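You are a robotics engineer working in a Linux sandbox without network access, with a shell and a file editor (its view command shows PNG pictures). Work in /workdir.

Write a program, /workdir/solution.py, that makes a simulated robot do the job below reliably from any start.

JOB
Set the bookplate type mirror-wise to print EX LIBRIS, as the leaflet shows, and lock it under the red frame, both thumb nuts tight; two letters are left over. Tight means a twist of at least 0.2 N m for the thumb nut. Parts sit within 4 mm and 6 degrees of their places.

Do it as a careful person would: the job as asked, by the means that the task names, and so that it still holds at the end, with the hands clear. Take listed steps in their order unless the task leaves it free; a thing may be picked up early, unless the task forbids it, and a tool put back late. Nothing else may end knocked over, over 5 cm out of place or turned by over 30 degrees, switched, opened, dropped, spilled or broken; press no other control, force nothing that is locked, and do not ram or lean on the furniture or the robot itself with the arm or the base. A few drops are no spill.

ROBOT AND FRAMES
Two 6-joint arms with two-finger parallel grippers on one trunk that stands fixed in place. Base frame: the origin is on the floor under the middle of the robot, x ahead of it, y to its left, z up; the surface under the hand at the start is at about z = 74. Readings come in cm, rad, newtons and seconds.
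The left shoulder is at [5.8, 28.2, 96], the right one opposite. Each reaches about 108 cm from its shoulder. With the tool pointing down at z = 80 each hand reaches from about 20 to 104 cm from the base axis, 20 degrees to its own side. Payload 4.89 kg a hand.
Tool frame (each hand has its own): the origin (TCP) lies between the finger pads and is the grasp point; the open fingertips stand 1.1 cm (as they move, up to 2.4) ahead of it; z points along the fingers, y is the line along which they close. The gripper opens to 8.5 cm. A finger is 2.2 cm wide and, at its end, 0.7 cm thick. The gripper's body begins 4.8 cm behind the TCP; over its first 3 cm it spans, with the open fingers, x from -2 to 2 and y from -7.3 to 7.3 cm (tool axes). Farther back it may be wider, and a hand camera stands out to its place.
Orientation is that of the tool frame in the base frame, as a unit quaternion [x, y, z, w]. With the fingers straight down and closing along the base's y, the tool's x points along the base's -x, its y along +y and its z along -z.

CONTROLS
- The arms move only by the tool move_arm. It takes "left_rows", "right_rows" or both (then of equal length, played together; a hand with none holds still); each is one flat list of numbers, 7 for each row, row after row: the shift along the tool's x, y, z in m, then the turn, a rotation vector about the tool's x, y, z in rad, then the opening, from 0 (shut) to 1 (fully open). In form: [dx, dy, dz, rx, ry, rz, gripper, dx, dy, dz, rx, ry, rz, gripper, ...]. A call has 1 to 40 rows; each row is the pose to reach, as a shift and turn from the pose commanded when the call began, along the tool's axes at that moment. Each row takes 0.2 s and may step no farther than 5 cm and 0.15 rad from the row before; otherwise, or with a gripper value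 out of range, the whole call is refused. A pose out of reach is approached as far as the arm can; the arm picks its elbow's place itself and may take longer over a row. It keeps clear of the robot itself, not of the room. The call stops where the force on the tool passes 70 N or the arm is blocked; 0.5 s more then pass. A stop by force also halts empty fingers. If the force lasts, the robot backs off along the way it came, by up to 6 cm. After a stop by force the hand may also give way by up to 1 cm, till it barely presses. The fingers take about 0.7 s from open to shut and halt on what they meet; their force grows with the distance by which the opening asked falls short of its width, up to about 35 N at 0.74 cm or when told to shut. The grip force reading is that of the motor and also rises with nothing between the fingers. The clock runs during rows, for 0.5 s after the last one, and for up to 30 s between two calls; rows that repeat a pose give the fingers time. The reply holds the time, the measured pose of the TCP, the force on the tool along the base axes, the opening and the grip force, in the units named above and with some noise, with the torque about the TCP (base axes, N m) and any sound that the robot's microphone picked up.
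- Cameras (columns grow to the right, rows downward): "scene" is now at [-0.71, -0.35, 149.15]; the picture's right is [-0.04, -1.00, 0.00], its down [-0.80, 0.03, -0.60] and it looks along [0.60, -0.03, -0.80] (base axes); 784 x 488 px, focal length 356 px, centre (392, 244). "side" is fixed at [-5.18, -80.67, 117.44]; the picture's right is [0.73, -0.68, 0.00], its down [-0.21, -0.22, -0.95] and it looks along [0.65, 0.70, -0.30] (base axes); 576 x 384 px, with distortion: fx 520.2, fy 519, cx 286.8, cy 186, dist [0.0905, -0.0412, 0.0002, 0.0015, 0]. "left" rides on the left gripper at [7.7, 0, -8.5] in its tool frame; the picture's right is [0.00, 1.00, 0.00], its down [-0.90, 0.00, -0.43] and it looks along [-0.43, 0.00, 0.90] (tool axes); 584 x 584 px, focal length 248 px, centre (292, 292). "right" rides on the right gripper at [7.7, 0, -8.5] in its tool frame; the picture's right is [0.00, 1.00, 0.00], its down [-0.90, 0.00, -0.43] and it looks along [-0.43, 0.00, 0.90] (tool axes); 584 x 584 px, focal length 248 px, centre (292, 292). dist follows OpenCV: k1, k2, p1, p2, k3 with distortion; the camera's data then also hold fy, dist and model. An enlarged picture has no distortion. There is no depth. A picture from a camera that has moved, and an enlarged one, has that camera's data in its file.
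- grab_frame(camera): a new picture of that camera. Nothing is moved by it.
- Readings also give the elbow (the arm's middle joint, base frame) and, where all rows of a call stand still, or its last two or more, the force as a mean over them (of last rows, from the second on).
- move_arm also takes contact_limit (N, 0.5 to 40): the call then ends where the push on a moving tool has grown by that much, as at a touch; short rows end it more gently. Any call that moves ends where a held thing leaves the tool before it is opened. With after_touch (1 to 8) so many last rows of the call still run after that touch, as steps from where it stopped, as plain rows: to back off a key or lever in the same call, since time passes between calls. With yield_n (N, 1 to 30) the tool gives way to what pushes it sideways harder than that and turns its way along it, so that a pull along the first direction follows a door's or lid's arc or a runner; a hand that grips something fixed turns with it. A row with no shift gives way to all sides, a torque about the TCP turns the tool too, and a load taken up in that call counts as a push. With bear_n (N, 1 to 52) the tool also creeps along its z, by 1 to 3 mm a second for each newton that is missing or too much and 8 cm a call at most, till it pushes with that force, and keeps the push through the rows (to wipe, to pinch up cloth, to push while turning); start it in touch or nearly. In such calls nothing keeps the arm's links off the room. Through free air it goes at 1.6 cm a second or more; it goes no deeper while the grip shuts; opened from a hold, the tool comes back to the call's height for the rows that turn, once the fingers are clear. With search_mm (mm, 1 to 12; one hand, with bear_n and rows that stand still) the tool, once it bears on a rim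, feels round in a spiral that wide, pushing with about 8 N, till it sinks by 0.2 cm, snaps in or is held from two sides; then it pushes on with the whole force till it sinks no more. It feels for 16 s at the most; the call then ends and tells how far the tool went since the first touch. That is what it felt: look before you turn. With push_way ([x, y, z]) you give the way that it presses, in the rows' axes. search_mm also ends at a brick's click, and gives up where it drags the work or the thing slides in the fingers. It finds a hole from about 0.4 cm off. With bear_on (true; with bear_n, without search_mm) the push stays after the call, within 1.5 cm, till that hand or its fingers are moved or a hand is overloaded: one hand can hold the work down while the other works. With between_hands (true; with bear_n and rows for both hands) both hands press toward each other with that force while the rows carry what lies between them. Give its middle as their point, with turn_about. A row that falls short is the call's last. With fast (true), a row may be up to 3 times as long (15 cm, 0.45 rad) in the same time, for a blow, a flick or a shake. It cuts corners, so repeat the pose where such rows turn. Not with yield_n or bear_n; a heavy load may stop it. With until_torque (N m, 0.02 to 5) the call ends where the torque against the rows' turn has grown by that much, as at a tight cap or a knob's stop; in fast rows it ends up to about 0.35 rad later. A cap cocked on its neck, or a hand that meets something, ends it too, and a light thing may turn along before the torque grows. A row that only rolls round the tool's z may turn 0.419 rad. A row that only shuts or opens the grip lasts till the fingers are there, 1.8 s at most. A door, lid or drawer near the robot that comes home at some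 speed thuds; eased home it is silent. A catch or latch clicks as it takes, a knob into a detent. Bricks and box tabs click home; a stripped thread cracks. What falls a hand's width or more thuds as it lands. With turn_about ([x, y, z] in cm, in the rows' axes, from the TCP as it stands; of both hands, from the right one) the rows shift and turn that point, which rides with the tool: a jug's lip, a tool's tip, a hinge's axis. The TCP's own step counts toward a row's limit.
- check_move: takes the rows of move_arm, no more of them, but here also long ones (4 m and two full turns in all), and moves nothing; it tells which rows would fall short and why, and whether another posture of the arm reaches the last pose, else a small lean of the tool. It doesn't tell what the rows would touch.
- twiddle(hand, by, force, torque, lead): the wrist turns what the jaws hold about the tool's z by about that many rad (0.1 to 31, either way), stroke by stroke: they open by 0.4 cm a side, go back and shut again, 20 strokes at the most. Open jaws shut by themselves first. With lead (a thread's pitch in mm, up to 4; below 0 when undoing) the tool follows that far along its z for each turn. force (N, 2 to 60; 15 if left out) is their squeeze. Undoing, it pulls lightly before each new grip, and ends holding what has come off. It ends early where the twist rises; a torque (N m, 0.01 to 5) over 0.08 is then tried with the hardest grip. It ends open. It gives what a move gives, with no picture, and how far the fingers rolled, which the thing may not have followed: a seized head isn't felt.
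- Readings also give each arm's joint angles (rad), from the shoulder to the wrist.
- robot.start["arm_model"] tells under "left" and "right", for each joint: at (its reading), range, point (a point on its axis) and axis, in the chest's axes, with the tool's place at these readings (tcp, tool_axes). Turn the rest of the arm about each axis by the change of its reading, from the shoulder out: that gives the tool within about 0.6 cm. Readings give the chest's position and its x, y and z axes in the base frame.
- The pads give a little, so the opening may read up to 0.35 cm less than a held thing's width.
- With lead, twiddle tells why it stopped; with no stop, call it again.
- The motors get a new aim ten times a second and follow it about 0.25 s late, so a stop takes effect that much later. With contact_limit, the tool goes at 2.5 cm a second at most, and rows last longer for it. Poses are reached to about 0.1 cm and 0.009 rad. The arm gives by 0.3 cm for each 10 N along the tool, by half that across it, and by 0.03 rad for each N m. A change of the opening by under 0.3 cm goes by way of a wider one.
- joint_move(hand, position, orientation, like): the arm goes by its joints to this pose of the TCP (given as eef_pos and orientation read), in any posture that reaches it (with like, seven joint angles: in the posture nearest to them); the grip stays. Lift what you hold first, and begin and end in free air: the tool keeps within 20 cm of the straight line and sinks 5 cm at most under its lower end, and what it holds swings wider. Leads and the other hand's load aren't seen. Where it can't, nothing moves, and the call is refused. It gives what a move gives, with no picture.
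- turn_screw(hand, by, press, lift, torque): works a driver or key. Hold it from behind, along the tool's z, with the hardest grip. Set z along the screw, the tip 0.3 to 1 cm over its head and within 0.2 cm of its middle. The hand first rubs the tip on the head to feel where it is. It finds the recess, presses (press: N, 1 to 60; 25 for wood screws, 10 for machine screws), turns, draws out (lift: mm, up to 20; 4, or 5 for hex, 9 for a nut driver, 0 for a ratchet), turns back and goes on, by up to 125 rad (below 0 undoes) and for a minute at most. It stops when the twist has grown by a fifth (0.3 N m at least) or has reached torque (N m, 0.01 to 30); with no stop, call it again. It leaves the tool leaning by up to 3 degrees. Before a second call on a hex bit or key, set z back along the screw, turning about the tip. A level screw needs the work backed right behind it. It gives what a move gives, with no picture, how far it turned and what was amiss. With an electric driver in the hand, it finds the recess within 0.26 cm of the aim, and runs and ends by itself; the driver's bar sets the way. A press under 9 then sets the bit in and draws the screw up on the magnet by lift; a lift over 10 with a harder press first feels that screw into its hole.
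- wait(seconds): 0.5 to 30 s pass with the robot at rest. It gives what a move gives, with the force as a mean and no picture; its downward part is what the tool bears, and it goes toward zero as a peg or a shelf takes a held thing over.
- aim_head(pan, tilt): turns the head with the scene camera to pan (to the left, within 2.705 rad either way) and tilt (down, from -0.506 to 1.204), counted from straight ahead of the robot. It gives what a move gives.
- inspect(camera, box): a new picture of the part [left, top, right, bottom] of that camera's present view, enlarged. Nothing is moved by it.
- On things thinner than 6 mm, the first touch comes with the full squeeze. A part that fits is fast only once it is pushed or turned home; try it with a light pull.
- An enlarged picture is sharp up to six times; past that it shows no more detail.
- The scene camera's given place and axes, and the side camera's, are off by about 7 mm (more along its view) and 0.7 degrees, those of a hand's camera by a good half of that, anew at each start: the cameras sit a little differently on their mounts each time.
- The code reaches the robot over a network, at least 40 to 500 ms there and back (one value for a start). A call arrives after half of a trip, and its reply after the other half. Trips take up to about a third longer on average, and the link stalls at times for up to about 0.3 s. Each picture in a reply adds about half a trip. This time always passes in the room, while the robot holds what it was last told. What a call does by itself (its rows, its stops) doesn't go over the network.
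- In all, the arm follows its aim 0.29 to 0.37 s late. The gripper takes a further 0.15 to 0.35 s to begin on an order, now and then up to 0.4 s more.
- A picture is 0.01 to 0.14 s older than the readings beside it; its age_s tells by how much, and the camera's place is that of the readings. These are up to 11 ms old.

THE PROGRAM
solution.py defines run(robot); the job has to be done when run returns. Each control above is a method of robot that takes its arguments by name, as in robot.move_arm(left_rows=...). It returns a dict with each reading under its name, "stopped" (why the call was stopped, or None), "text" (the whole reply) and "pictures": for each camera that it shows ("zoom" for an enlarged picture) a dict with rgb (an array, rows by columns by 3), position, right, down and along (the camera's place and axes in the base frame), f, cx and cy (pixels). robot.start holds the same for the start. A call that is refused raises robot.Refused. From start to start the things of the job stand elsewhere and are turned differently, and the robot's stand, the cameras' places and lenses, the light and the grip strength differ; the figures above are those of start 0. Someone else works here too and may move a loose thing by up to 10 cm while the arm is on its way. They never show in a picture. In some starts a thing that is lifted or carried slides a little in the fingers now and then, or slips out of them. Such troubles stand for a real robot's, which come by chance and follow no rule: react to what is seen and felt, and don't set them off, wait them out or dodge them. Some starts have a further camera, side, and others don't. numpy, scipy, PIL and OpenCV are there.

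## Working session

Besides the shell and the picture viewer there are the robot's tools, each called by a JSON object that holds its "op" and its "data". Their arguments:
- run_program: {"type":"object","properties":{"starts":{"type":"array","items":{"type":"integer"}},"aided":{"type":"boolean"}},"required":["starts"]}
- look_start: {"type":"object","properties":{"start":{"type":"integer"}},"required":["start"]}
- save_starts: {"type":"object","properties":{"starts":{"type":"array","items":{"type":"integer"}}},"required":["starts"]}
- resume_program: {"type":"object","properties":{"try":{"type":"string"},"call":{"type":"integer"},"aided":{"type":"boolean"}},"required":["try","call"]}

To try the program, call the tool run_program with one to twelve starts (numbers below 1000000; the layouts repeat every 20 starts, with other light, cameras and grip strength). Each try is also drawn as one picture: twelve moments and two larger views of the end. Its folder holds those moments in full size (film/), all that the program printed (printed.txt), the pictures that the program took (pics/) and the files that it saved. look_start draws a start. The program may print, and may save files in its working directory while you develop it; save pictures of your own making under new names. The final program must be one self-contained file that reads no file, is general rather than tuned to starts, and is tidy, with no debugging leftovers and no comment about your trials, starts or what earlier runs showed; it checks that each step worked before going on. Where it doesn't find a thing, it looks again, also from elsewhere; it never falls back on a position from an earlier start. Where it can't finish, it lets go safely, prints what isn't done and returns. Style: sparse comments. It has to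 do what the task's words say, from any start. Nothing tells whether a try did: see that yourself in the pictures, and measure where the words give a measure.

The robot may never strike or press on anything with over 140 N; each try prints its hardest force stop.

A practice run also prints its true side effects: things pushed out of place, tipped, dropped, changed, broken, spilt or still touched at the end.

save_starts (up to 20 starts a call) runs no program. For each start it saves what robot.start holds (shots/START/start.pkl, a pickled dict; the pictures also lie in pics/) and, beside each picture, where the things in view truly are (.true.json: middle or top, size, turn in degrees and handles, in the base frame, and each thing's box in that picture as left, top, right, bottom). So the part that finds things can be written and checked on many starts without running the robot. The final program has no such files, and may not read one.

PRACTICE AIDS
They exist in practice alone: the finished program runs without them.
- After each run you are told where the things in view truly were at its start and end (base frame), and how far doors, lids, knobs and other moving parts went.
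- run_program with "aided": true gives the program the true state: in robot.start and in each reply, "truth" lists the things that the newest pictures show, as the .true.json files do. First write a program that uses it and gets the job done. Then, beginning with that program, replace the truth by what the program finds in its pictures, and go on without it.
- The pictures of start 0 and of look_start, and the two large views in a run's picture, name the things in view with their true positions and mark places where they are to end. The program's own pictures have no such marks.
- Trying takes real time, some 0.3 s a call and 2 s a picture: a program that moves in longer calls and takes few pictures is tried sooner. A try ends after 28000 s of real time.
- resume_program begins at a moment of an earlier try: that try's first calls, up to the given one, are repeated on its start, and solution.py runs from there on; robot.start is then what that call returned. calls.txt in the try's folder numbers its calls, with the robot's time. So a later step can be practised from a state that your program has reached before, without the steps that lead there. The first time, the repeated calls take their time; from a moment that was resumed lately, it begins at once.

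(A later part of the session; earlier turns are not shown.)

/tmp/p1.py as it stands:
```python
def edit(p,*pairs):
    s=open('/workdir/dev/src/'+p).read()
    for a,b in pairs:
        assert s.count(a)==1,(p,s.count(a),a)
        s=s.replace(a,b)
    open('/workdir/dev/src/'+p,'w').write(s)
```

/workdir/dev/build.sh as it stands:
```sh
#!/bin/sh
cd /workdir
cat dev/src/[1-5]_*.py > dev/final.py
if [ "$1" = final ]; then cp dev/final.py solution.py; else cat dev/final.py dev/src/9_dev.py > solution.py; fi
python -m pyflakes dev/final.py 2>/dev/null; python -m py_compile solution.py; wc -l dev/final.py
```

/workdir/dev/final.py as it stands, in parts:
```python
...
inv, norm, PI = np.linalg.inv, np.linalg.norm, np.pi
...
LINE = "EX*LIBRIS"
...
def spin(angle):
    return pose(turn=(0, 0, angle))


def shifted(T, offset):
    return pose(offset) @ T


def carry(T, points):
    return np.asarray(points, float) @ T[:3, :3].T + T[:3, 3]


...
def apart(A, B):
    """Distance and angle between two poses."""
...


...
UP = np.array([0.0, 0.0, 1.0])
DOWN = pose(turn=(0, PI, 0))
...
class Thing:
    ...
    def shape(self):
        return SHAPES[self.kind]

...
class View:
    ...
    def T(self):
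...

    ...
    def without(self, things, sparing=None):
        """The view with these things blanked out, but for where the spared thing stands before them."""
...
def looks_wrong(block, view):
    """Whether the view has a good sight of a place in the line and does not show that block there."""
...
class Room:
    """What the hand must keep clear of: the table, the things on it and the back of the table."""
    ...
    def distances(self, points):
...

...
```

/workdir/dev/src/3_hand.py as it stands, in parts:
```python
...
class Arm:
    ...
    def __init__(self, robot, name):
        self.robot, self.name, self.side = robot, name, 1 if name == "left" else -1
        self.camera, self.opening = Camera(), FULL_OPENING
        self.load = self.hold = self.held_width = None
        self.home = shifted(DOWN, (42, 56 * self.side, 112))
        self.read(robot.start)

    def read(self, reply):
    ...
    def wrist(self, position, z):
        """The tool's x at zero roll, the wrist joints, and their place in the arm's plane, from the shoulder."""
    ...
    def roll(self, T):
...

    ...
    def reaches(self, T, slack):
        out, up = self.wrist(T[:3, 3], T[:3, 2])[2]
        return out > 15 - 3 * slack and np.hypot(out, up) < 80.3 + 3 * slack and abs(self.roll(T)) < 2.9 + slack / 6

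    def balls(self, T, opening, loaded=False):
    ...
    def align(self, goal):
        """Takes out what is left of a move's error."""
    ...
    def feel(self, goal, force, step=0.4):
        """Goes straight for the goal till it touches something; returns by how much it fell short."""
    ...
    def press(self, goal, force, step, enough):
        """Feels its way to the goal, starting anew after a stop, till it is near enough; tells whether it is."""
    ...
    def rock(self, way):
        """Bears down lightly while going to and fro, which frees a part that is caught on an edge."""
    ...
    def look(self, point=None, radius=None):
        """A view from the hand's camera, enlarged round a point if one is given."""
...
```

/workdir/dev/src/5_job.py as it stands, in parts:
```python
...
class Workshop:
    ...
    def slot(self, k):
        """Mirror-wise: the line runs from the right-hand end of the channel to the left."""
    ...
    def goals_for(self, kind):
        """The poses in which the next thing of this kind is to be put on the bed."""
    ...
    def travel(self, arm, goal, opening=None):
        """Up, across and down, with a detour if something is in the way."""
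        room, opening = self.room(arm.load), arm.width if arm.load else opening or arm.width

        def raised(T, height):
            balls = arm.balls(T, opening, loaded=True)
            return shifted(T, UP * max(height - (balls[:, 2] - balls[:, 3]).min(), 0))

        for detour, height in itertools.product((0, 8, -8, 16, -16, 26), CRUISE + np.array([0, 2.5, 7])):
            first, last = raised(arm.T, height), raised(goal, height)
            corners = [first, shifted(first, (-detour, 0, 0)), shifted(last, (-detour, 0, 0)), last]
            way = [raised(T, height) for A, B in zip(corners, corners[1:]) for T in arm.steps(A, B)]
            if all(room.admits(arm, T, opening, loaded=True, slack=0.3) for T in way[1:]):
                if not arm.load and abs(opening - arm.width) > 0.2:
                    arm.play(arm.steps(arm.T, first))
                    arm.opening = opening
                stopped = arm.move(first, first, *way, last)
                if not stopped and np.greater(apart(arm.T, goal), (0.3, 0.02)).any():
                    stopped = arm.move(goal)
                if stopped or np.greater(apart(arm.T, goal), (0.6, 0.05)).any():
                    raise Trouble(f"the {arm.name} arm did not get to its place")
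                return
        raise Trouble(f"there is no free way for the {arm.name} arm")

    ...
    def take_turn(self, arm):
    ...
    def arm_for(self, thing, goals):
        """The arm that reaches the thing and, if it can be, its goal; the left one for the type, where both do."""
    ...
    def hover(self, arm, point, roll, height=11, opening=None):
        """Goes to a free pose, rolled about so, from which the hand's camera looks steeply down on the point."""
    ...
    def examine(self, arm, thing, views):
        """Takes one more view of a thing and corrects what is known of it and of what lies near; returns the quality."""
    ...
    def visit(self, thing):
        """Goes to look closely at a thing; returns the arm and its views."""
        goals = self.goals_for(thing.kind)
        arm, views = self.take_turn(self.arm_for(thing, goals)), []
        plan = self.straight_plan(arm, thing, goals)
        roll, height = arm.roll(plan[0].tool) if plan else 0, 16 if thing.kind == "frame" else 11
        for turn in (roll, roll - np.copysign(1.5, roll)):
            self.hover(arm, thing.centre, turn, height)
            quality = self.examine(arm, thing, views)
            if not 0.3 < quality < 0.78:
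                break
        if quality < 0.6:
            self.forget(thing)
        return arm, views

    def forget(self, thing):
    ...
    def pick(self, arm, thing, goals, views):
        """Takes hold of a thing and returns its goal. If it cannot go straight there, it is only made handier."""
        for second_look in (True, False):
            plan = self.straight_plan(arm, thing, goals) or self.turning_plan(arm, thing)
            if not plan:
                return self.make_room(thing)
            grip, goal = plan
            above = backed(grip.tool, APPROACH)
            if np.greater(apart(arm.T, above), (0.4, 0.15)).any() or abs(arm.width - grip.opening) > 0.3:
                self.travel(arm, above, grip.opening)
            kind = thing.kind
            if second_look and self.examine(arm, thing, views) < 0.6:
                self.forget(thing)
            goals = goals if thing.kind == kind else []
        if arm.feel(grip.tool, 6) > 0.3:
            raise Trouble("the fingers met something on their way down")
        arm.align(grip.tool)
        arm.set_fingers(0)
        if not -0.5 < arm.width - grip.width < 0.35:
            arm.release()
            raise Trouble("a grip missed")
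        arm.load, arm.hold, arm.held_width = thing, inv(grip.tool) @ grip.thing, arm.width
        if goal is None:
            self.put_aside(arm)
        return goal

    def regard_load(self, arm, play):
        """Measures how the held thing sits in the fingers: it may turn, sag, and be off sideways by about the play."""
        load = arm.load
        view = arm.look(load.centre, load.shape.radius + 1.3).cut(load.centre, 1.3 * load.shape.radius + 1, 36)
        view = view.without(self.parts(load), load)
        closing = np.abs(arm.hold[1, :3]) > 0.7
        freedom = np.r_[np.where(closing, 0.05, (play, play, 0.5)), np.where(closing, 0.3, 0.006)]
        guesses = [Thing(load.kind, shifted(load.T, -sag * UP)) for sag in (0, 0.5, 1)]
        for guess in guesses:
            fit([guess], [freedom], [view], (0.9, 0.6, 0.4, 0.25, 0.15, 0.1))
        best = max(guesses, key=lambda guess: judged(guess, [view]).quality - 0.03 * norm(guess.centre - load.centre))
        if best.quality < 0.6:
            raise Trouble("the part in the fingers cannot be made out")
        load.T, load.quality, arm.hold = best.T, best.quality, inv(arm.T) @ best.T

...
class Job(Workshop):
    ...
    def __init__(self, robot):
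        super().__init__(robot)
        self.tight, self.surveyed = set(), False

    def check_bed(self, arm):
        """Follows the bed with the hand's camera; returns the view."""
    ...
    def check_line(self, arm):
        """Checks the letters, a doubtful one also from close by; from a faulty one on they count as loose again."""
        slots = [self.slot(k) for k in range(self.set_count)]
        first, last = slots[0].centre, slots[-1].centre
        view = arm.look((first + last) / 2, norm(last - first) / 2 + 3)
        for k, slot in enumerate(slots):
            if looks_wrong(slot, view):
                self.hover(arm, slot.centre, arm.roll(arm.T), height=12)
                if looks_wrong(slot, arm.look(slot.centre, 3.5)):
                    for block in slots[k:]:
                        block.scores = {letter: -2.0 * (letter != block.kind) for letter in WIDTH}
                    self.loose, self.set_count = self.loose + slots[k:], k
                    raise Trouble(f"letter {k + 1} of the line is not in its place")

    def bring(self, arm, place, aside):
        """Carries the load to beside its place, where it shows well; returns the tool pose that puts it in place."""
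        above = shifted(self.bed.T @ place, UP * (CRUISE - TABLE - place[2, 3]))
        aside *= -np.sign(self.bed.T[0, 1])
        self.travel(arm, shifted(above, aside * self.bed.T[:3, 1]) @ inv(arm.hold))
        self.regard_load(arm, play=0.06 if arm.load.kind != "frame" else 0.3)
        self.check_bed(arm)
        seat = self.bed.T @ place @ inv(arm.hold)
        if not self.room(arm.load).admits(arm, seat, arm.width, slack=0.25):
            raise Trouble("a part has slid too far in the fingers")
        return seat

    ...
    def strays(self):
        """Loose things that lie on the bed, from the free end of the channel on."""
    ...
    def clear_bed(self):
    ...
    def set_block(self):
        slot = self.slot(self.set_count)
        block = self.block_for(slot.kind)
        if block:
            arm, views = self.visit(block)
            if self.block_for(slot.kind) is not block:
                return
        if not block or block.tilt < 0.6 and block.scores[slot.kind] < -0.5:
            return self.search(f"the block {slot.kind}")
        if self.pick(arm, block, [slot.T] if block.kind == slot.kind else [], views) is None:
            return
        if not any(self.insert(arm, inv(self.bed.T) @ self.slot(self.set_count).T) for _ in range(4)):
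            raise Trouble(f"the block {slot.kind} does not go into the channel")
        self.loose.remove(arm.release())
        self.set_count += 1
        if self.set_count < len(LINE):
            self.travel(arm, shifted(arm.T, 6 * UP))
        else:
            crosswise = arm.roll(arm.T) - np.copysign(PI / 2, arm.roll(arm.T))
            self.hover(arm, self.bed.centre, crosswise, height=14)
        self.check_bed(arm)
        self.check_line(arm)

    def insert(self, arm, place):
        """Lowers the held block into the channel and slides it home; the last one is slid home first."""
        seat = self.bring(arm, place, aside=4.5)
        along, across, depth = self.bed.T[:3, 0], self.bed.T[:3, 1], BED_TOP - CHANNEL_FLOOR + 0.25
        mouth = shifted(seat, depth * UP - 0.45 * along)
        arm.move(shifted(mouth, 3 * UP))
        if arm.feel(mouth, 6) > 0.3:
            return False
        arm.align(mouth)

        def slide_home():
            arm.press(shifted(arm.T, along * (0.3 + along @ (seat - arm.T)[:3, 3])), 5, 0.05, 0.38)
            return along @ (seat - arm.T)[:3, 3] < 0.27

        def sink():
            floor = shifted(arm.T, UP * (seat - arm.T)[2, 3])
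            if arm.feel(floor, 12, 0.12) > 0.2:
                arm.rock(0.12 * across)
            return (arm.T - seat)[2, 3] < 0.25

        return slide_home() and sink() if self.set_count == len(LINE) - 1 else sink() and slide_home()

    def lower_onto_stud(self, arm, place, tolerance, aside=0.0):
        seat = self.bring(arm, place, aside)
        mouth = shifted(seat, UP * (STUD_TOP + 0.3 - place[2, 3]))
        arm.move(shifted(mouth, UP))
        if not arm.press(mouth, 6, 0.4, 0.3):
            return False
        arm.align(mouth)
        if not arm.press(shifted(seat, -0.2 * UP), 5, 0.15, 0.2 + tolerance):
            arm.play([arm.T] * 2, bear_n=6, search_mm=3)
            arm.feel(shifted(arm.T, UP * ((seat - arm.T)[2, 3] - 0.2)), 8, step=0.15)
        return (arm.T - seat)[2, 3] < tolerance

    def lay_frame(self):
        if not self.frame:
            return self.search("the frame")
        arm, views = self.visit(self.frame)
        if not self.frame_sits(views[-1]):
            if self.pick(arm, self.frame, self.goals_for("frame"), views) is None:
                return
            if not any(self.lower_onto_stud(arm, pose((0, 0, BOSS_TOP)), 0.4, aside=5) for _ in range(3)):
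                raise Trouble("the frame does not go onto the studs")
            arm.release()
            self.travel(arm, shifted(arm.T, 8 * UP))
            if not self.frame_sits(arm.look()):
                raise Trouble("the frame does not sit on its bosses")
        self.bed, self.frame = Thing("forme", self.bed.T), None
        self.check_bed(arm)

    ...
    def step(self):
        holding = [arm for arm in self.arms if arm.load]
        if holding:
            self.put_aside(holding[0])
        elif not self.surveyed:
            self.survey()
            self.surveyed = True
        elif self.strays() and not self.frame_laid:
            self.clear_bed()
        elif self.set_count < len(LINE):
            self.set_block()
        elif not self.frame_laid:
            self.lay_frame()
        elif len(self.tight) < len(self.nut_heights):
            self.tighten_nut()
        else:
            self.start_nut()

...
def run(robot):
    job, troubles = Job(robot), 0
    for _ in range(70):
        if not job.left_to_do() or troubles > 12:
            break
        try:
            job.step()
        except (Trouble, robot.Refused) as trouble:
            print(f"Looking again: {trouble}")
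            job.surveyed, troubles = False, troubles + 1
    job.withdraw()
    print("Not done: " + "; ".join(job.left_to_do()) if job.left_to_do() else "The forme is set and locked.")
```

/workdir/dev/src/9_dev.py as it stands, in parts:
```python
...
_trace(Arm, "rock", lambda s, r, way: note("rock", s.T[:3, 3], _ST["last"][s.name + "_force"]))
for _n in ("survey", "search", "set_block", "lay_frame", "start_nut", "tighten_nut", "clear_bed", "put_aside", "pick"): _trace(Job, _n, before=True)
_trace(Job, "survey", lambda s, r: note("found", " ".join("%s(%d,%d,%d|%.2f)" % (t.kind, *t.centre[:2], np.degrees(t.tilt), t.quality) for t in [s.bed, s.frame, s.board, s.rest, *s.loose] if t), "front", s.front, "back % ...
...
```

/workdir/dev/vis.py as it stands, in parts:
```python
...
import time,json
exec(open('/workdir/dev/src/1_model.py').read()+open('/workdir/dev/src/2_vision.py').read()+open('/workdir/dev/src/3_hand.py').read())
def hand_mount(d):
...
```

```bash
cd /workdir; for s in 80 82 85 87 97; do echo == $s; grep -n -B14 -m1 "> lay_frame" runs/016_start$s/dev.txt | cut -c1-190; done; echo; grep -n -B16 -A6 -m3 "TROUBLE" runs/016_start85/dev.txt | cut -c1-190 | tail -60
```

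```text
== 80
137- 566  > set_block #301
138- 572   exam1 #304 0.86 S@[61.5   6.9  76.24] tilt0 yaw48.9 q0.86 | true s bloc err[0.   0.   0.04] tilt0 yaw-131.0
139- 572   > pick #304 l S@[61.5   6.9  76.24] tilt0 yaw48.9 q0.86  
140- 579    exam2 #308 0.84 S@[61.51  6.89 76.31] tilt0 yaw49.2 q0.84 | true s bloc err[ 0.01 -0.01  0.11] tilt0 yaw-131.0
141- 584    feel6 short -0.14 [ 0.26 -0.06 -0.14] F [-0.1, 0.9, -1.0] 
142- 588    align [ 0.03 -0.05 -0.04] 0.48
143- 594   hold #316 [0.04 0.   0.  ] [ 0.06 -0.54 -0.08] w 2.63 q0.95 | true s bloc err[ 0.01  0.05 -0.02] tilt2 yaw-178.0
144- 594   check_bed #317 bed[ 0.01  0.03 -0.  ][-0.    0.   -0.03]|0.75
145- 598   feel6 short 0.17 [0.12 0.17 0.17] F [-0.8, -0.3, -0.5] 
146- 603   align [-0.07  0.05 -0.03] 0.33
147- 607   feel5 short 0.09 [-0.09 -0.05 -0.02] F [-4.0, -0.4, 0.4] 
148- 610   feel12 short 0.04 [-0.03 -0.02  0.04] F [-4.2, -2.5, 2.7] 
149- 617   check_bed #328 bed[-0.05  0.   -0.  ][-0.   -0.    0.06]|0.85
150- 617   check_line #329 E-0.00-0.02-1|0.80 X+0.02+0.03+0|0.89 *+0.03+0.02+0|0.93 L+0.03+0.02+0|0.89 I+0.04+0.01+0|0.87 B+0.04+0.02+0|0.85 R+0.05-0.04-0|0.83 I+0.05-0.03+0|0.84 S+0.03+0.01
151: 617  > lay_frame #329
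== 82
169- 714  > set_block #369
170- 720   exam1 #372 0.90 S@[57.14  6.59 75.44] tilt0 yaw119.6 q0.90 | true s bloc err[-0.06 -0.01  0.04] tilt0 yaw119.0
171- 720   > pick #372 l S@[57.14  6.59 75.44] tilt0 yaw119.6 q0.90  
172- 726    exam2 #376 0.90 S@[57.15  6.6  75.45] tilt0 yaw119.2 q0.91 | true s bloc err[-0.05 -0.    0.05] tilt0 yaw119.0
173- 730    feel6 short -0.09 [-0.07  0.18 -0.09] F [0.1, -0.1, -0.2] 
174- 734    align [ 0.03 -0.06  0.03] 0.20
175- 740   hold #384 [-0.04  0.01 -0.07] [-0.03 -1.05  0.03] w 2.61 q0.90 | true s bloc err[-0.01 -0.01 -0.04] tilt0 yaw64.0
176- 740   check_bed #385 bed[-0.03  0.04 -0.  ][-0.  -0.   0.1]|0.76
177- 744   feel6 short 0.03 [-0.07  0.11  0.03] F [-0.5, -0.2, 0.4] 
178- 749   align [-0.05 -0.02  0.02] 0.36
179- 753   feel5 short 0.15 [ 0.09  0.12 -0.04] F [1.9, 3.2, -0.1] 
180- 755   feel12 short 0.09 [-0.04 -0.01  0.09] F [2.4, 4.1, 2.5] 
181- 762   check_bed #396 bed[ 0.05 -0.02 -0.  ][ 0.    0.   -0.08]|0.85
182- 762   check_line #397 E-0.02-0.02+1|0.83 X-0.00+0.00+0|0.90 *+0.01+0.00-0|0.93 L+0.01-0.02-1|0.89 I+0.01-0.02+0|0.90 B+0.02+0.00-0|0.82 R+0.02-0.01-0|0.86 I+0.03-0.01+0|0.85 S-0.01-0.02
183: 762  > lay_frame #397
== 85
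286-1091  > set_block #591
287-1096   exam1 #594 0.93 S@[43.13 17.41 75.44] tilt0 yaw-0.6 q0.93 | true s bloc err[0.03 0.01 0.04] tilt0 yaw-1.0
288-1096   > pick #594 l S@[43.13 17.41 75.44] tilt0 yaw-0.6 q0.93  
289-1102    exam2 #598 0.92 S@[43.13 17.41 75.44] tilt0 yaw-0.5 q0.93 | true s bloc err[0.03 0.01 0.04] tilt0 yaw-1.0
290-1106    feel6 short 0.09 [0.08 0.01 0.09] F [0.6, -0.5, -0.4] 
291-1111    align [-0.03  0.09 -0.  ] 0.42
292-1116   hold #606 [ 0.02  0.05 -0.31] [-0.11  0.65 -0.03] w 2.61 q0.96 | true s bloc err[-0.01  0.02  0.02] tilt1 yaw-16.0
293-1116   check_bed #607 bed[ 0. -0. -0.][-0. -0. -0.]|0.75
294-1121   feel6 short 0.10 [-0.21  0.01  0.11] F [-0.5, -0.2, 0.1] 
295-1125   align [-0.02  0.02 -0.01] 0.22
296-1128   feel5 short 0.09 [-0.09  0.01 -0.04] F [-4.6, 1.8, 0.8] 
297-1131   feel12 short 0.12 [ 0.   -0.07  0.12] F [-4.7, 3.6, 2.4] 
298-1138   check_bed #617 bed[-0.01 -0.    0.  ][-0.    0.    0.03]|0.74
299-1138   check_line #618 E+0.03-0.05-1|0.85 X+0.04-0.02+0|0.91 *+0.04-0.02+0|0.94 L+0.04-0.03+0|0.91 I+0.04-0.03-0|0.90 B+0.04-0.04-0|0.87 R+0.04-0.02-0|0.87 I+0.04-0.01-0|0.88 S+0.02-0.04
300:1138  > lay_frame #618
== 87
118- 484  > set_block #263
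119- 490   exam1 #265 0.87 S@[78.42  1.67 75.44] tilt0 yaw84.4 q0.87 | true s bloc err[ 0.02 -0.03  0.04] tilt0 yaw84.0
120- 490   > pick #265 l S@[78.42  1.67 75.44] tilt0 yaw84.4 q0.87  
121- 497    exam2 #269 0.87 S@[78.42  1.67 75.4 ] tilt0 yaw84.5 q0.89 | true s bloc err[ 0.02 -0.03 -0.  ] tilt0 yaw84.0
122- 501    feel6 short 0.10 [0.04 0.12 0.1 ] F [-0.2, -0.2, -0.5] 
123- 506    align [ 0.01 -0.09  0.02] 0.46
124- 514   hold #278 [ 0.06  0.   -0.02] [ 0.11 -0.    0.1 ] w 2.58 q0.96 | true s bloc err[0.1  0.02 0.  ] tilt0 yaw-164.0
125- 514   check_bed #279 bed[ 0.03  0.07 -0.  ][-0.    0.   -0.03]|0.78
126- 518   feel6 short 0.08 [ 0.01 -0.08  0.08] F [0.4, 1.1, 0.1] 
127- 523   align [ 0.03  0.03 -0.1 ] 0.26
128- 527   feel5 short 0.21 [0.18 0.16 0.04] F [3.6, 0.6, -0.9] stop
129- 529   feel12 short 0.09 [ 0.02 -0.07  0.09] F [4.2, -0.4, 0.6] 
130- 535   check_bed #290 bed[-0.02 -0.07  0.  ][0.  0.  0.1]|0.84
131- 535   check_line #291 E-0.01+0.05+1|0.81 X+0.00+0.04+0|0.91 *+0.00+0.02+0|0.90 L-0.03+0.03-0|0.89 I-0.03-0.02+0|0.89 B-0.02+0.02+0|0.82 R-0.03-0.02+0|0.80 I-0.02-0.01+0|0.82 S-0.06-0.01
132: 535  > lay_frame #291
== 97
160- 639  > set_block #347
161- 643   exam1 #349 0.91 S@[ 49.34 -14.02  75.44] tilt0 yaw3.4 q0.91 | true s bloc err[-0.06 -0.02  0.04] tilt0 yaw3.0
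162- 643   > pick #349 l S@[ 49.34 -14.02  75.44] tilt0 yaw3.4 q0.91  
163- 648    exam2 #353 0.91 S@[ 49.34 -14.02  75.43] tilt0 yaw3.2 q0.92 | true s bloc err[-0.06 -0.02  0.03] tilt0 yaw3.0
164- 652    feel6 short -0.04 [-0.03  0.15 -0.04] F [0.2, 0.2, -0.6] 
165- 656    align [-0.01  0.04  0.02] 0.13
166- 660   hold #360 [ 0.01  0.01 -0.35] [-0.04 -0.11  0.01] w 2.61 q0.96 | true s bloc err[ 0.01 -0.02 -0.03] tilt0 yaw-9.0
167- 660   check_bed #361 bed[-0.04  0.02 -0.  ][-0.    0.    0.02]|0.79
168- 664   feel6 short -0.01 [ 0.07  0.07 -0.01] F [-1.1, 0.9, -0.3] 
169- 669   align [-0.04  0.07 -0.02] 0.35
170- 673   feel5 short 0.12 [-0.12  0.03 -0.03] F [-4.1, 0.5, 0.3] 
171- 675   feel12 short 0.13 [ 0.03 -0.05  0.13] F [-4.4, 0.5, 0.9] 
172- 682   check_bed #372 bed[0.02 0.02 0.  ][-0.    0.    0.03]|0.85
173- 682   check_line #373 E+0.01-0.01-1|0.79 X+0.02-0.03+0|0.89 *+0.03+0.02+0|0.93 L+0.03+0.03+0|0.88 I+0.04-0.03+0|0.87 B+0.03-0.03+0|0.81 R+0.04+0.01+0|0.80 I+0.04-0.01+0|0.83 S+0.04+0.02
174: 682  > lay_frame #373

175- 704   check_bed #375 bed[-0.01  0.01  0.  ][-0.    0.    0.05]|0.58
176- 708   feel6 short 0.85 [ 0.25 -0.11  0.88] F [-0.6, 0.0, 1.1] stop
177- 710   hold #379 [0.01 0.01 0.01] [-0.    0.24 -0.06] w 2.6 q0.96 | true s bloc err[0.09 0.07 0.01] tilt1 yaw-16.0
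178- 710   check_bed #380 bed[-0.    0.01  0.  ][-0.    0.   -0.05]|0.62
179- 715   feel6 short 0.91 [0.25 0.08 0.91] F [0.3, -0.1, 0.2] stop
180: 715  TROUBLE the block S does not go into the channel
181- 715  > put_aside #382 l
182- 719   hold #385 [-0.05 -0.01  0.06] [ 0.03 -0.23 -0.03] w 2.6 q0.95 | true s bloc err[0.02 0.06 0.07] tilt1 yaw0.0
183- 722   feel4 short -0.10 [ 0.18 -0.04 -0.1 ] F [-1.5, 0.3, 0.0] 
184- 724   feel3 short 0.23 [0.02 0.09 0.24] F [0.2, -1.4, 0.7] 
185- 727   > survey #389
186- 733  found bed(57,-3,0|0.62) frame(65,-36,0|0.95) board(61,22,0|0.76) rest(62,-37,0|0.76) P(64,26,0|0.87) S(43,15,0|0.95) F(57,24,0|0.86) nut(58,-15,0|0.87) nut(51,-34,0|0.84) P(50,-1,8
--
197- 783     feel5 short 0.36 [0.02 0.03 0.36] F [-0.1, -0.1, 0.5] stop
198- 784     feel7 short 0.36 [-0.02  0.03  0.36] F [-0.2, -1.0, 0.6] stop
199- 787  > set_block #420
200- 790   exam1 #422 0.93 S@[43.   15.1  75.44] tilt0 yaw0.9 q0.93 | true s bloc err[0.   0.1  0.04] tilt0 yaw1.0
201- 790   > pick #422 l S@[43.   15.1  75.44] tilt0 yaw0.9 q0.93  
202- 795    exam2 #425 0.93 S@[42.99 15.1  75.48] tilt0 yaw1.0 q0.93 | true s bloc err[-0.01  0.1   0.08] tilt0 yaw1.0
203- 799    feel6 short -0.06 [-0.04  0.09 -0.06] F [-0.3, -0.2, 0.1] 
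204- 804    align [-0.07 -0.    0.03] 0.45
205- 809   hold #433 [0.06 0.04 0.  ] [-0.09 -0.52 -0.03] w 2.6 q0.95 | true s bloc err[0.03 0.02 0.13] tilt0 yaw-16.0
206- 809   check_bed #434 bed[ 0.01 -0.02  0.  ][0.   0.   0.04]|0.68
207- 813   feel6 short 0.04 [-0.13  0.08  0.04] F [-0.1, -0.6, 0.2] 
208- 816   align [-0.02 -0.01 -0.07] 0.10
209- 820   feel5 short -0.06 [ 0.05 -0.04  0.01] F [-0.5, -0.3, -0.1] 
210- 822   feel12 short 0.07 [-0.03  0.02  0.07] F [-0.2, -0.3, 2.5] 
211- 829   check_bed #443 bed[-0.02  0.01  0.  ][-0.  0.  0.]|0.75
212- 832   check_line #446 E-0.04-0.04-0|0.83 X-0.04-0.01+0|0.89 *-0.06-0.02+0|0.90 L-0.08-0.03+0|0.87 I-0.14-0.03+1|0.85 B-0.23-0.04+0|0.84 R-0.04-0.03-0|0.18 R-0.05-0.05+1|0.23
213: 832  TROUBLE letter 7 of the line is not in its place
214- 832   > survey #446
215- 839  found bed(57,-3,0|0.75) frame(65,-36,0|0.95) board(61,22,0|0.76) rest(62,-37,0|0.76) P(64,26,0|0.87) F(57,24,0|0.86) nut(58,-15,0|0.87) nut(51,-34,0|0.84) I(37,5,89|0.96) S(50,-1,0
216- 839  > clear_bed #455
217- 856   exam1 #458 0.92 S@[51.06 -1.45 76.84] tilt0 yaw-15.6 q0.92 | true s bloc err[-0.04  0.05  0.04] tilt0 yaw-16.0
218- 856   > pick #458 l S@[51.06 -1.45 76.84] tilt0 yaw-15.6 q0.92  
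219- 862    exam2 #462 0.75 S@[51.05 -1.43 76.95] tilt0 yaw-15.3 q0.75 | true s bloc err[-0.05  0.07  0.15] tilt0 yaw-16.0
--
291-1111    align [-0.03  0.09 -0.  ] 0.42
292-1116   hold #606 [ 0.02  0.05 -0.31] [-0.11  0.65 -0.03] w 2.61 q0.96 | true s bloc err[-0.01  0.02  0.02] tilt1 yaw-16.0
293-1116   check_bed #607 bed[ 0. -0. -0.][-0. -0. -0.]|0.75
294-1121   feel6 short 0.10 [-0.21  0.01  0.11] F [-0.5, -0.2, 0.1] 
295-1125   align [-0.02  0.02 -0.01] 0.22
296-1128   feel5 short 0.09 [-0.09  0.01 -0.04] F [-4.6, 1.8, 0.8] 
297-1131   feel12 short 0.12 [ 0.   -0.07  0.12] F [-4.7, 3.6, 2.4] 
298-1138   check_bed #617 bed[-0.01 -0.    0.  ][-0.    0.    0.03]|0.74
299-1138   check_line #618 E+0.03-0.05-1|0.85 X+0.04-0.02+0|0.91 *+0.04-0.02+0|0.94 L+0.04-0.03+0|0.91 I+0.04-0.03-0|0.90 B+0.04-0.04-0|0.87 R+0.04-0.02-0|0.87 I+0.04-0.01-0|0.88 S+0.02-0.04
300-1138  > lay_frame #618
301-1151   exam1 #622 0.94 frame@[ 65.42 -37.3   76.46] tilt2 yaw-87.2 q0.94 | true lockin err[ 0.02 -0.2   0.16] tilt0 yaw-87.0
302-1151   > pick #622 r frame@[ 65.42 -37.3   76.46] tilt2 yaw-87.2 q0.94  
303-1156    exam2 #626 0.94 frame@[ 65.41 -37.23  76.52] tilt1 yaw-87.2 q0.96 | true lockin err[ 0.01 -0.13  0.22] tilt0 yaw-87.0
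304-1159    feel6 short -0.17 [ 0.    0.38 -0.14] F [-0.3, -0.5, 0.5] 
305-1164    align [-0.04  0.11  0.07] 0.26
306-1169   STOP move_arm stopped in row 12 (right hand): the held thing left the tool; the commanded pose is now the measured one
307:1169  TROUBLE a part slipped out of the fingers
308-1169   > survey #633
309-1175  found bed(57,-3,0|0.74) frame(64,-33,0|0.94) board(61,22,0|0.76) rest(62,-37,0|0.76) P(64,26,0|0.87) F(57,24,0|0.86) nut(58,-15,0|0.87) nut(51,-34,0|0.84) front 25.0 back 88.7
310-1175  > lay_frame #642
311-1186   exam1 #644 0.94 frame@[ 64.22 -33.27  76.96] tilt2 yaw-77.4 q0.94 | true lockin err[ 0.02 -0.07  0.66] tilt0 yaw-77.0
312-1186   > pick #644 r frame@[ 64.22 -33.27  76.96] tilt2 yaw-77.4 q0.94  
313-1192    exam2 #648 0.95 frame@[ 64.17 -33.22  76.46] tilt0 yaw-77.5 q0.96 | true lockin err[-0.03 -0.02  0.16] tilt0 yaw-77.0
```

```bash
cd /workdir; sed -n 160,212p runs/016_start85/dev.txt | cut -c1-230
```

```text
 656   > pick #345 l S@[ 65.77 -14.64  75.44] tilt0 yaw149.1 q0.93  
 661    exam2 #349 0.92 S@[ 65.77 -14.63  75.5 ] tilt0 yaw148.9 q0.92 | true s bloc err[-0.03  0.07  0.1 ] tilt0 yaw-31.0
 666    feel6 short -0.08 [-0.03  0.08 -0.08] F [0.0, 0.0, -0.3] 
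 670    align [-0.   -0.03 -0.08] 0.39
 675   hold #357 [0.04 0.05 0.04] [-0.1  -0.35 -0.03] w 2.6 q0.96 | true s bloc err[0.01 0.03 0.05] tilt1 yaw-16.0
 675   check_bed #358 bed[ 0.01  0.02 -0.  ][-0.   -0.    0.03]|0.71
 680   feel6 short -0.14 [ 0.2   0.12 -0.14] F [-0.6, 0.2, -0.7] 
 684   align [ 0.02 -0.03  0.03] 0.43
 688   feel5 short 0.08 [-0.14 -0.19 -0.07] F [-4.3, 2.9, -0.2] 
 690   feel12 short 0.62 [0.05 0.09 0.62] F [-5.6, 4.1, 11.1] 
 694   rock [50.53 -1.44 79.29] [-3.9, 3.7, 2.6]
 697   hold #369 [ 0.03 -0.01 -0.03] [ 0.    0.1  -0.04] w 2.6 q0.96 | true s bloc err[0.09 0.03 0.04] tilt0 yaw-16.0
 697   check_bed #370 bed[ 0.02 -0.01  0.  ][-0.    0.   -0.07]|0.60
 701   feel6 short 0.92 [-0.05  0.    0.92] F [0.2, -0.3, 1.4] stop
 704   hold #374 [ 0.   -0.   -0.02] [ 0.02  0.07 -0.06] w 2.6 q0.96 | true s bloc err[ 0.06  0.04 -0.01] tilt1 yaw-16.0
 704   check_bed #375 bed[-0.01  0.01  0.  ][-0.    0.    0.05]|0.58
 708   feel6 short 0.85 [ 0.25 -0.11  0.88] F [-0.6, 0.0, 1.1] stop
 710   hold #379 [0.01 0.01 0.01] [-0.    0.24 -0.06] w 2.6 q0.96 | true s bloc err[0.09 0.07 0.01] tilt1 yaw-16.0
 710   check_bed #380 bed[-0.    0.01  0.  ][-0.    0.   -0.05]|0.62
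 715   feel6 short 0.91 [0.25 0.08 0.91] F [0.3, -0.1, 0.2] stop
 715  TROUBLE the block S does not go into the channel
 715  > put_aside #382 l
 719   hold #385 [-0.05 -0.01  0.06] [ 0.03 -0.23 -0.03] w 2.6 q0.95 | true s bloc err[0.02 0.06 0.07] tilt1 yaw0.0
 722   feel4 short -0.10 [ 0.18 -0.04 -0.1 ] F [-1.5, 0.3, 0.0] 
 724   feel3 short 0.23 [0.02 0.09 0.24] F [0.2, -1.4, 0.7] 
 727   > survey #389
 733  found bed(57,-3,0|0.62) frame(65,-36,0|0.95) board(61,22,0|0.76) rest(62,-37,0|0.76) P(64,26,0|0.87) S(43,15,0|0.95) F(57,24,0|0.86) nut(58,-15,0|0.87) nut(51,-34,0|0.84) P(50,-1,89|0.74) front 25.0 back 88.7
 733  > clear_bed #398
 750   exam1 #401 0.95 R@[49.81 -0.71 76.38] tilt90 yaw99.6 q0.95 | true i bloc err[ 0.01  0.09 -0.32] tilt90 yaw-59.0
 750   > pick #401 l R@[49.81 -0.71 76.38] tilt90 yaw99.6 q0.95  
 759    exam2 #405 0.72 I@[49.8  -0.69 76.86] tilt90 yaw-124.6 q0.72 | true i bloc err[-0.    0.11  0.16] tilt90 yaw-59.0
 765    feel6 short 0.13 [0.11 0.01 0.13] F [0.3, 0.7, 0.8] 
 769    align [-0.1   0.04 -0.03] 0.29
 772    > put_aside #411 l
 776     hold #414 [-0.03 -0.04  0.02] [-0.06  0.04  3.09] w 2.86 q0.96 | true i bloc err[-0.07  0.02  0.17] tilt90 yaw-8.0
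 779     feel4 short 0.19 [0.13 0.18 0.21] F [-0.6, -0.2, -0.4] 
 781     feel3 short 0.37 [-0.03  0.06  0.37] F [0.2, 0.7, 0.2] stop
 783     feel5 short 0.36 [0.02 0.03 0.36] F [-0.1, -0.1, 0.5] stop
 784     feel7 short 0.36 [-0.02  0.03  0.36] F [-0.2, -1.0, 0.6] stop
 787  > set_block #420
 790   exam1 #422 0.93 S@[43.   15.1  75.44] tilt0 yaw0.9 q0.93 | true s bloc err[0.   0.1  0.04] tilt0 yaw1.0
 790   > pick #422 l S@[43.   15.1  75.44] tilt0 yaw0.9 q0.93  
 795    exam2 #425 0.93 S@[42.99 15.1  75.48] tilt0 yaw1.0 q0.93 | true s bloc err[-0.01  0.1   0.08] tilt0 yaw1.0
 799    feel6 short -0.06 [-0.04  0.09 -0.06] F [-0.3, -0.2, 0.1] 
 804    align [-0.07 -0.    0.03] 0.45
 809   hold #433 [0.06 0.04 0.  ] [-0.09 -0.52 -0.03] w 2.6 q0.95 | true s bloc err[0.03 0.02 0.13] tilt0 yaw-16.0
 809   check_bed #434 bed[ 0.01 -0.02  0.  ][0.   0.   0.04]|0.68
 813   feel6 short 0.04 [-0.13  0.08  0.04] F [-0.1, -0.6, 0.2] 
 816   align [-0.02 -0.01 -0.07] 0.10
 820   feel5 short -0.06 [ 0.05 -0.04  0.01] F [-0.5, -0.3, -0.1] 
 822   feel12 short 0.07 [-0.03  0.02  0.07] F [-0.2, -0.3, 2.5] 
 829   check_bed #443 bed[-0.02  0.01  0.  ][-0.  0.  0.]|0.75
 832   check_line #446 E-0.04-0.04-0|0.83 X-0.04-0.01+0|0.89 *-0.06-0.02+0|0.90 L-0.08-0.03+0|0.87 I-0.14-0.03+1|0.85 B-0.23-0.04+0|0.84 R-0.04-0.03-0|0.18 R-0.05-0.05+1|0.23
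```

```bash
cd /workdir; cp -r dev/src /tmp/src_016; cat > /tmp/e1.py <<'EOF'
exec(open('/tmp/p1.py').read())
edit('3_hand.py',
 ('''        self.load = self.hold = self.held_width = None
''','''        self.load = self.hold = self.held_width = None
        self.unreached = []
'''),
 ('''        out, up = self.wrist(T[:3, 3], T[:3, 2])[2]
        return out > 15 - 3 * slack and np.hypot(out, up) < 80.3 + 3 * slack and abs(self.roll(T)) < 2.9 + slack / 6
''','''        if not slack and any(np.less(apart(T, other), (3, 0.3)).all() for other in self.unreached):
            return False
        out, up = self.wrist(T[:3, 3], T[:3, 2])[2]
        trunk = np.interp(up, (-15, -4), (28, 15))
        return out > trunk - 3 * slack and np.hypot(out, up) < 80.3 + 3 * slack and abs(self.roll(T)) < 2.9 + slack / 6
'''))
edit('5_job.py',
 ('''(0.6, 0.05)).any():
                    raise Trouble''','''(0.6, 0.05)).any():
                    arm.unreached.append(goal)
                    raise Trouble'''),
 ('''        if quality < 0.6:
            self.forget(thing)''','''        if quality < 0.5:
            self.forget(thing)'''),
 ('self.examine(arm, thing, views) < 0.6:','self.examine(arm, thing, views) < 0.5:'),
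 ('if best.quality < 0.6:','if best.quality < 0.5:'),
 ('self.tight, self.surveyed = set(), False','self.tight, self.surveyed, self.reviewed = set(), False, False'),
 ('''        first, last = slots[0].centre, slots[-1].centre
        view = arm.look((first + last) / 2, norm(last - first) / 2 + 3)
''','''        first, last, cover = slots[0].centre, slots[-1].centre, [self.frame] * bool(self.frame)
        view = arm.look((first + last) / 2, norm(last - first) / 2 + 3).without(cover)
'''),
 ('if looks_wrong(slot, arm.look(slot.centre, 3.5)):','if looks_wrong(slot, arm.look(slot.centre, 3.5).without(cover)):'),
 ('''    def bring(self, arm, place, aside):''','''    def review_line(self):
        arm = self.take_turn(self.arm_for(self.bed, []))
        crosswise = min((arm.roll(self.bed.T @ spin(a) @ DOWN) for a in (PI / 2, -PI / 2)), key=abs)
        self.hover(arm, self.bed.centre, crosswise, height=14)
        self.check_bed(arm)
        self.check_line(arm)
        self.reviewed = True

    def bring(self, arm, place, aside):'''),
 ('''        if self.set_count < len(LINE):
            self.travel(arm, shifted(arm.T, 6 * UP))
        else:
            crosswise = arm.roll(arm.T) - np.copysign(PI / 2, arm.roll(arm.T))
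            self.hover(arm, self.bed.centre, crosswise, height=14)
        self.check_bed(arm)
        self.check_line(arm)
''','''        self.reviewed = self.set_count < len(LINE)
        self.travel(arm, shifted(arm.T, 6 * UP))
        self.check_bed(arm)
        self.check_line(arm)
'''),
 ('''        arm.align(mouth)

        def slide_home():
            arm.press(shifted(arm.T, along * (0.3 + along @ (seat - arm.T)[:3, 3])), 5, 0.05, 0.38)
            return along @ (seat - arm.T)[:3, 3] < 0.27

        def sink():
            floor = shifted(arm.T, UP * (seat - arm.T)[2, 3])
            if arm.feel(floor, 12, 0.12) > 0.2:
                arm.rock(0.12 * across)
            return (arm.T - seat)[2, 3] < 0.25

        return slide_home() and sink() if self.set_count == len(LINE) - 1 else sink() and slide_home()
''','''        arm.align(mouth)

        def gap():
            return along @ (seat - arm.T)[:3, 3]

        def centre(back=0.0):
            arm.align(shifted(seat, UP * (arm.T - seat)[2, 3] - along * (gap() + back)))

        def slide_home():
            arm.press(shifted(arm.T, along * (gap() + 0.3)), 5, 0.05, 0.38)
            return gap() < 0.27

        def sink():
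            if abs(across @ (seat - arm.T)[:3, 3]) > 0.08:
                centre()
            if arm.feel(shifted(arm.T, UP * (seat - arm.T)[2, 3]), 12, 0.12) > 0.2:
                arm.rock(0.12 * across)
            return (arm.T - seat)[2, 3] < 0.25

        if slide_home() and sink() if self.set_count == len(LINE) - 1 else sink() and slide_home():
            return True
        # A block that still pressed on its neighbour would lift it out.
        centre(back=0.15)
        return False
'''),
 ('''            if self.pick(arm, self.frame, self.goals_for("frame"), views) is None:
                return
''','''            if self.pick(arm, self.frame, self.goals_for("frame"), views) is None:
                self.reviewed = False
                return
'''),
 ('''            self.surveyed = True
        elif self.strays() and not self.frame_laid:
            self.clear_bed()
''','''            self.surveyed, self.reviewed = True, False
        elif self.strays() and not self.frame_laid:
            self.clear_bed()
        elif self.set_count and not self.reviewed and not self.frame_laid:
            self.review_line()
'''),
 ('for _ in range(70):','for _ in range(100):'))
EOF
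python /tmp/e1.py && sed -i 's/"clear_bed", "put_aside"/"clear_bed", "review_line", "put_aside"/' dev/src/9_dev.py && dev/build.sh; cat dev/mc.py | head -60; sed -n 1,40p dev/fake.py
```

```text
1620 dev/final.py
# planner-only monte carlo: no pictures
import sys,os
src=open('/workdir/dev/fake.py').read().rsplit("print('seed'",1)[0]; exec(src)
seed0,count=int(sys.argv[1]),int(sys.argv[2]); MODE=os.environ.get('MODE','any')
class J(Job):
    def examine(s,arm,thing,views): views.append(0); return .9
    def regard_load(s,arm):
        arm.hold=arm.hold@pose(rng.normal(0,.03,3)*(np.abs(arm.hold[1,:3])<.7), arm.hold[1,:3]*rng.normal(0,.02)); arm.load.T=arm.T@arm.hold
    def travel(s,arm,goal,opening=None):
        try: Job.travel(s,arm,goal,opening)
        except Trouble:
            if count==1:
                room=s.room(arm.load); op=arm.width if arm.load else opening or arm.width
                for n,T in (('from',arm.T),('to',goal)): print(n,T[:3,3],T[:3,2],'roll %.2f'%arm.roll(T),arm.wrist(T[:3,3],T[:3,2])[2],room.admits(arm,T,op,True,.3),[room.admits(arm,shifted(T,h*UP),op,True,.3) for h in (2,4,6,9)])
                print([(round(arm.roll(T),2),np.round(arm.wrist(T[:3,3],T[:3,2])[2],1).tolist()) for T in arm.steps(arm.T,goal)])
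                print('leaflet',s.leaflet.T[:3,3],s.back,arm.load)
            raise
    def check_bed(s,arm): pass
    def check_line(s,arm): pass
    def put_aside(s,arm):
        t=arm.load; Job.put_aside(s,arm); t.T=resting(t.kind,t.T,t.centre,74).T; s.hops.append('%d'%round(np.degrees(t.tilt)))
def overlaps(t,room):
    g=np.array(list(itertools.product(*[np.linspace(-1,1,5)]*3))); T,h=t.shape.boxes[0]
    return room.distances(carry(t.T@T,g*h)+(0,0,.04)).min()<.02
F={}
for seed in range(seed0,seed0+count):
    lay=seed%20; rng=np.random.default_rng(seed)
    if lay not in F: F[lay]=Fake(lay)
    f=copy.deepcopy(F[lay]); j=J(_Proxy(f)); j.hops=[]
    j.leaflet=f.th[0]; j.back=j.leaflet.T[0,3]+14.5; j.front=j.back-66; j.bed=Thing('bed',f.bed.T if f.bed.T[1,0]<0 else f.bed.T@spin(PI)); j.frame=f.frame
    j.board,j.rest=[next((t for t in f.th if t.kind==k),None) for k in('board','rest')]; j.surveyed=True
    j.loose=[t for t in f.small if t.kind!='frame']
    for t in j.loose: t.scores={l:-2.*(l!=t.kind) for l in WIDTH}; t.quality=.9
    k=int(rng.integers(10))
    for l in LINE[:k]:
        t=[t for t in j.loose if t.kind==l][0]; j.loose.remove(t); f.small.remove(t)
    j.set_count=k
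    if k==9: j.bed=Thing('forme',j.bed.T); f.small.remove(j.frame); j.frame=None
    t=[t for t in j.loose if t.kind==(LINE[k] if k<9 else 'nut')][0]
    if k==9 or k==4:
        o=[u for u in j.loose if u.kind==t.kind and u is not t]
        for u in o: j.loose.remove(u); f.small.remove(u)
    room=j.room(t); p0=t.centre
    for _ in range(5000):
        R=spin(rng.uniform(0,7))@([np.eye(4),ON_SIDE,inv(ON_SIDE),ON_END,inv(ON_END),DOWN][rng.integers(6)])
        p=p0+rng.uniform()*(j.bed.centre-p0)*rng.integers(2)+rng.uniform(-8,8,3)
        if not j.front+5<p[0]<j.back-4: continue
        lev=j.level_at(p); t.T=resting(t.kind,R,p,lev).T
        if overlaps(t,room) or abs(carry(inv(j.leaflet.T),t.centre)[0])<21 and p[0]>j.leaflet.T[0,3]: continue
        d=room.distances(carry(t.T,t.shape.corners)[carry(t.T,t.shape.corners)[:,2]<lev+.3]+(0,0,.5)).min()
        if MODE=='any' or d<.45: break
    for a in j.arms: f.T[a.name]=a.home; a.read(f.reply())
    desc='%d %s %s lev%.1f tilt%d'%(seed,t.kind,t.centre[:2],lev-74,round(np.degrees(t.tilt))); t0=time.time(); res='LOOP'
    for _ in range(7):
        try: j.step()
        except (Trouble,f.Refused) as e: res='FAIL '+str(e); break
        if j.set_count>k or j.nut_heights: res='ok'; break
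    print(desc,res,j.hops,'%.0fs'%(time.time()-t0),flush=True)
import sys,os,json,glob,pickle,time
os.makedirs('/tmp/fake/%s'%sys.argv[1],exist_ok=True); os.chdir('/tmp/fake/%s'%sys.argv[1])
exec(open('/workdir/dev/final.py').read()+open('/workdir/dev/src/9_dev.py').read())
LET={'letter %s block'%c.lower():c for c in 'EXLIBRSFP'}; LET['star block']='*'; LET['thumb nut']='nut'
COL=np.array([(160,160,160),(150,122,88),(35,35,37),(200,160,50),(150,40,36),(95,68,50),(60,62,70),(200,200,200),(170,170,170)],np.uint8)
class Fake:
    class Refused(Exception): pass
    def __init__(s,seed):
        lay=seed%20; rng=s.rng=np.random.default_rng(seed); S=pickle.load(open(f'/workdir/shots/{lay}/start.pkl','rb')); T={}
        for f in sorted(glob.glob(f'/workdir/shots/{lay}/pics/*.true.json')):
            j=json.load(open(f))
            for t in (j if isinstance(j,list) else j['things']): T[(t['name'],tuple(np.round(t['centre'],0)))]=t
        s.scene=S['pictures']['scene']; c=Camera(); table_map(c,[s.scene],3); lf=find_leaflet(view_of(c,s.scene)); s.th=[lf]; s.small=[]
        for t in T.values():
            p=np.array(t['centre']); R=spin(np.radians(t['yaw']))
            if t['name'] in LET:
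                if t['tilt']>60 or rng.random()<float(os.environ.get('LIE',0)) and p[2]<75.6 and LET[t['name']] not in 'FP':
                    R=spin(rng.uniform(0,7))@([ON_SIDE,inv(ON_SIDE),ON_END,inv(ON_END),DOWN][rng.integers(5)])
                    s.small.append(resting(LET[t['name']],R,p,TABLE))
                else: s.small.append(resting(LET[t['name']],R,p,round((t['foot_top_z'][0]-74)/.8)*.8+74))
            elif t['name']=='type bed': s.bed=Thing('bed',shifted(R,[*p[:2],74]))
            elif t['name']=='type board': s.th.append(Thing('board',shifted(R,[*p[:2],74])))
            elif t['name']=='locking frame':
                if R[0,1]<0: R=R@spin(PI)
                s.frame=Thing('frame',shifted(R,[*p[:2],76])); s.th.append(Thing('rest',s.frame.T@pose((0,-3,-2))))
        s.th.append(s.bed); s.small.append(s.frame)
        have=''.join(t.kind for t in s.small if len(t.kind)==1)
        for l in WIDTH:
            if have.count(l)<(2 if l=='I' else 1): s.small.append(resting(l,spin(1),np.array([44,30+rng.uniform(0,9)]),TABLE))
        if sum(t.kind=='nut' for t in s.small)<2: s.small.append(resting('nut',spin(1),np.array([44,-25]),TABLE))
        s.T={h:pose(S[h+'_eef_pos'],(0,PI,0)) for h in('left','right')}; s.w={h:8.5 for h in s.T}; s.held={h:None for h in s.T}; s.t=0; s.start=s.reply()
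    def reply(s,**k):
        r=dict(stopped=None,t=s.t,text='',pictures={}); r['right_joint angles']=[0]
        for h in s.T: r.update({h+'_eef_pos':s.T[h][:3,3].copy(),h+'_orientation':Rotation.from_matrix(s.T[h][:3,:3]).as_quat(),h+'_grip_width':s.w[h],h+'_force':[0,0,0]})
        r.update(k); return r
    def move_arm(s,left_rows=None,right_rows=None,**k):
        h='left' if left_rows else 'right'; rows=np.reshape(left_rows or right_rows,(-1,7)); prev=np.zeros(7); s.t+=.2*len(rows)+.8
        for r in rows:
            if norm(r[:3]-prev[:3])>.05 or norm(r[3:6]-prev[3:6])>.15: raise s.Refused('step %s'%(r-prev))
            prev=r
```

```bash
cd /workdir; cat > /tmp/e2.py <<'EOF'
exec(open('/tmp/p1.py').read())
edit('5_job.py',
 ('''        first, last, cover = slots[0].centre, slots[-1].centre, [self.frame] * bool(self.frame)
        view = arm.look((first + last) / 2, norm(last - first) / 2 + 3).without(cover)
''','''        first, last = slots[0].centre, slots[-1].centre
        view = arm.look((first + last) / 2, norm(last - first) / 2 + 3)
'''),
 ('if looks_wrong(slot, arm.look(slot.centre, 3.5).without(cover)):','if looks_wrong(slot, arm.look(slot.centre, 3.5)):'),
 ('''    def review_line(self):''','''    def frame_clear_of_bed(self):
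        outline = carry(self.frame.T, self.frame.shape.points)
        return Room([self.bed], self.back).distances(outline).min() > 1.5

    def review_line(self):'''),
 ('elif self.set_count and not self.reviewed and not self.frame_laid:','elif self.set_count and not self.reviewed and self.frame and self.frame_clear_of_bed():'))
EOF
python /tmp/e2.py && dev/build.sh; sed -i 's/def regard_load(s,arm):/def regard_load(s,arm,play=0):/; s/j.surveyed=True/j.surveyed=j.reviewed=True/' dev/mc.py
export OMP_NUM_THREADS=1 OPENBLAS_NUM_THREADS=1
(timeout 500 python dev/mc.py 1000 120 > /tmp/mc1.txt 2>&1 &) ; MODE=near timeout 500 python dev/mc.py 2000 120 > /tmp/mc2.txt 2>&1; sleep 5; for f in /tmp/mc1.txt /tmp/mc2.txt; do wc -l $f; grep -v " ok " $f; done
```

```text
1624 dev/final.py
120 /tmp/mc1.txt
120 /tmp/mc2.txt
2096 nut [44.06 -7.31] lev0.0 tilt90 FAIL there is no way to grip a part [] 39s
```

```bash
cd /workdir; export OMP_NUM_THREADS=1 OPENBLAS_NUM_THREADS=1; (LIE=0.4 timeout 500 python dev/fake.py 100 > /tmp/f1.txt 2>&1; LIE=0.4 timeout 250 python dev/fake.py 107 >> /tmp/f1.txt 2>&1 ) & LIE=0.4 timeout 500 python dev/fake.py 104 > /tmp/f2.txt 2>&1;  LIE=0.4 timeout 250 python dev/fake.py 117 >> /tmp/f2.txt 2>&1; wait; cat /tmp/f1.txt /tmp/f2.txt; grep -A4 review_line /tmp/fake/100/dev.txt | cut -c1-250
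```

```text
seed 100
The forme is set and locked.
t 898.5999999999993 real 96
seed 107
The forme is set and locked.
t 977.6000000000003 real 109
seed 104
The forme is set and locked.
t 924.5999999999997 real 100
seed 117
The forme is set and locked.
t 878.9999999999994 real 85
 440  > review_line #265
 452   check_bed #269 bed[ 0.01 -0.01  0.  ][ 0.   -0.   -0.01]|0.98
 452   check_line #270 E+0.01+0.00-0|0.88 X+0.03-0.01+0|0.95 *-0.04+0.00+1|0.96 L-0.07+0.01-0|0.93 I-0.06+0.02-0|0.95 B-0.04+0.01-0|0.93 R-0.03+0.00-0|0.93 I-0.10+0.01+0|0.94 S-0.01+0.00+0|0.90
 452  > lay_frame #270
 460   exam1 #273 0.96 frame@[ 65.3  -41.52  76.46] tilt1 yaw-87.0 q0.96 
```

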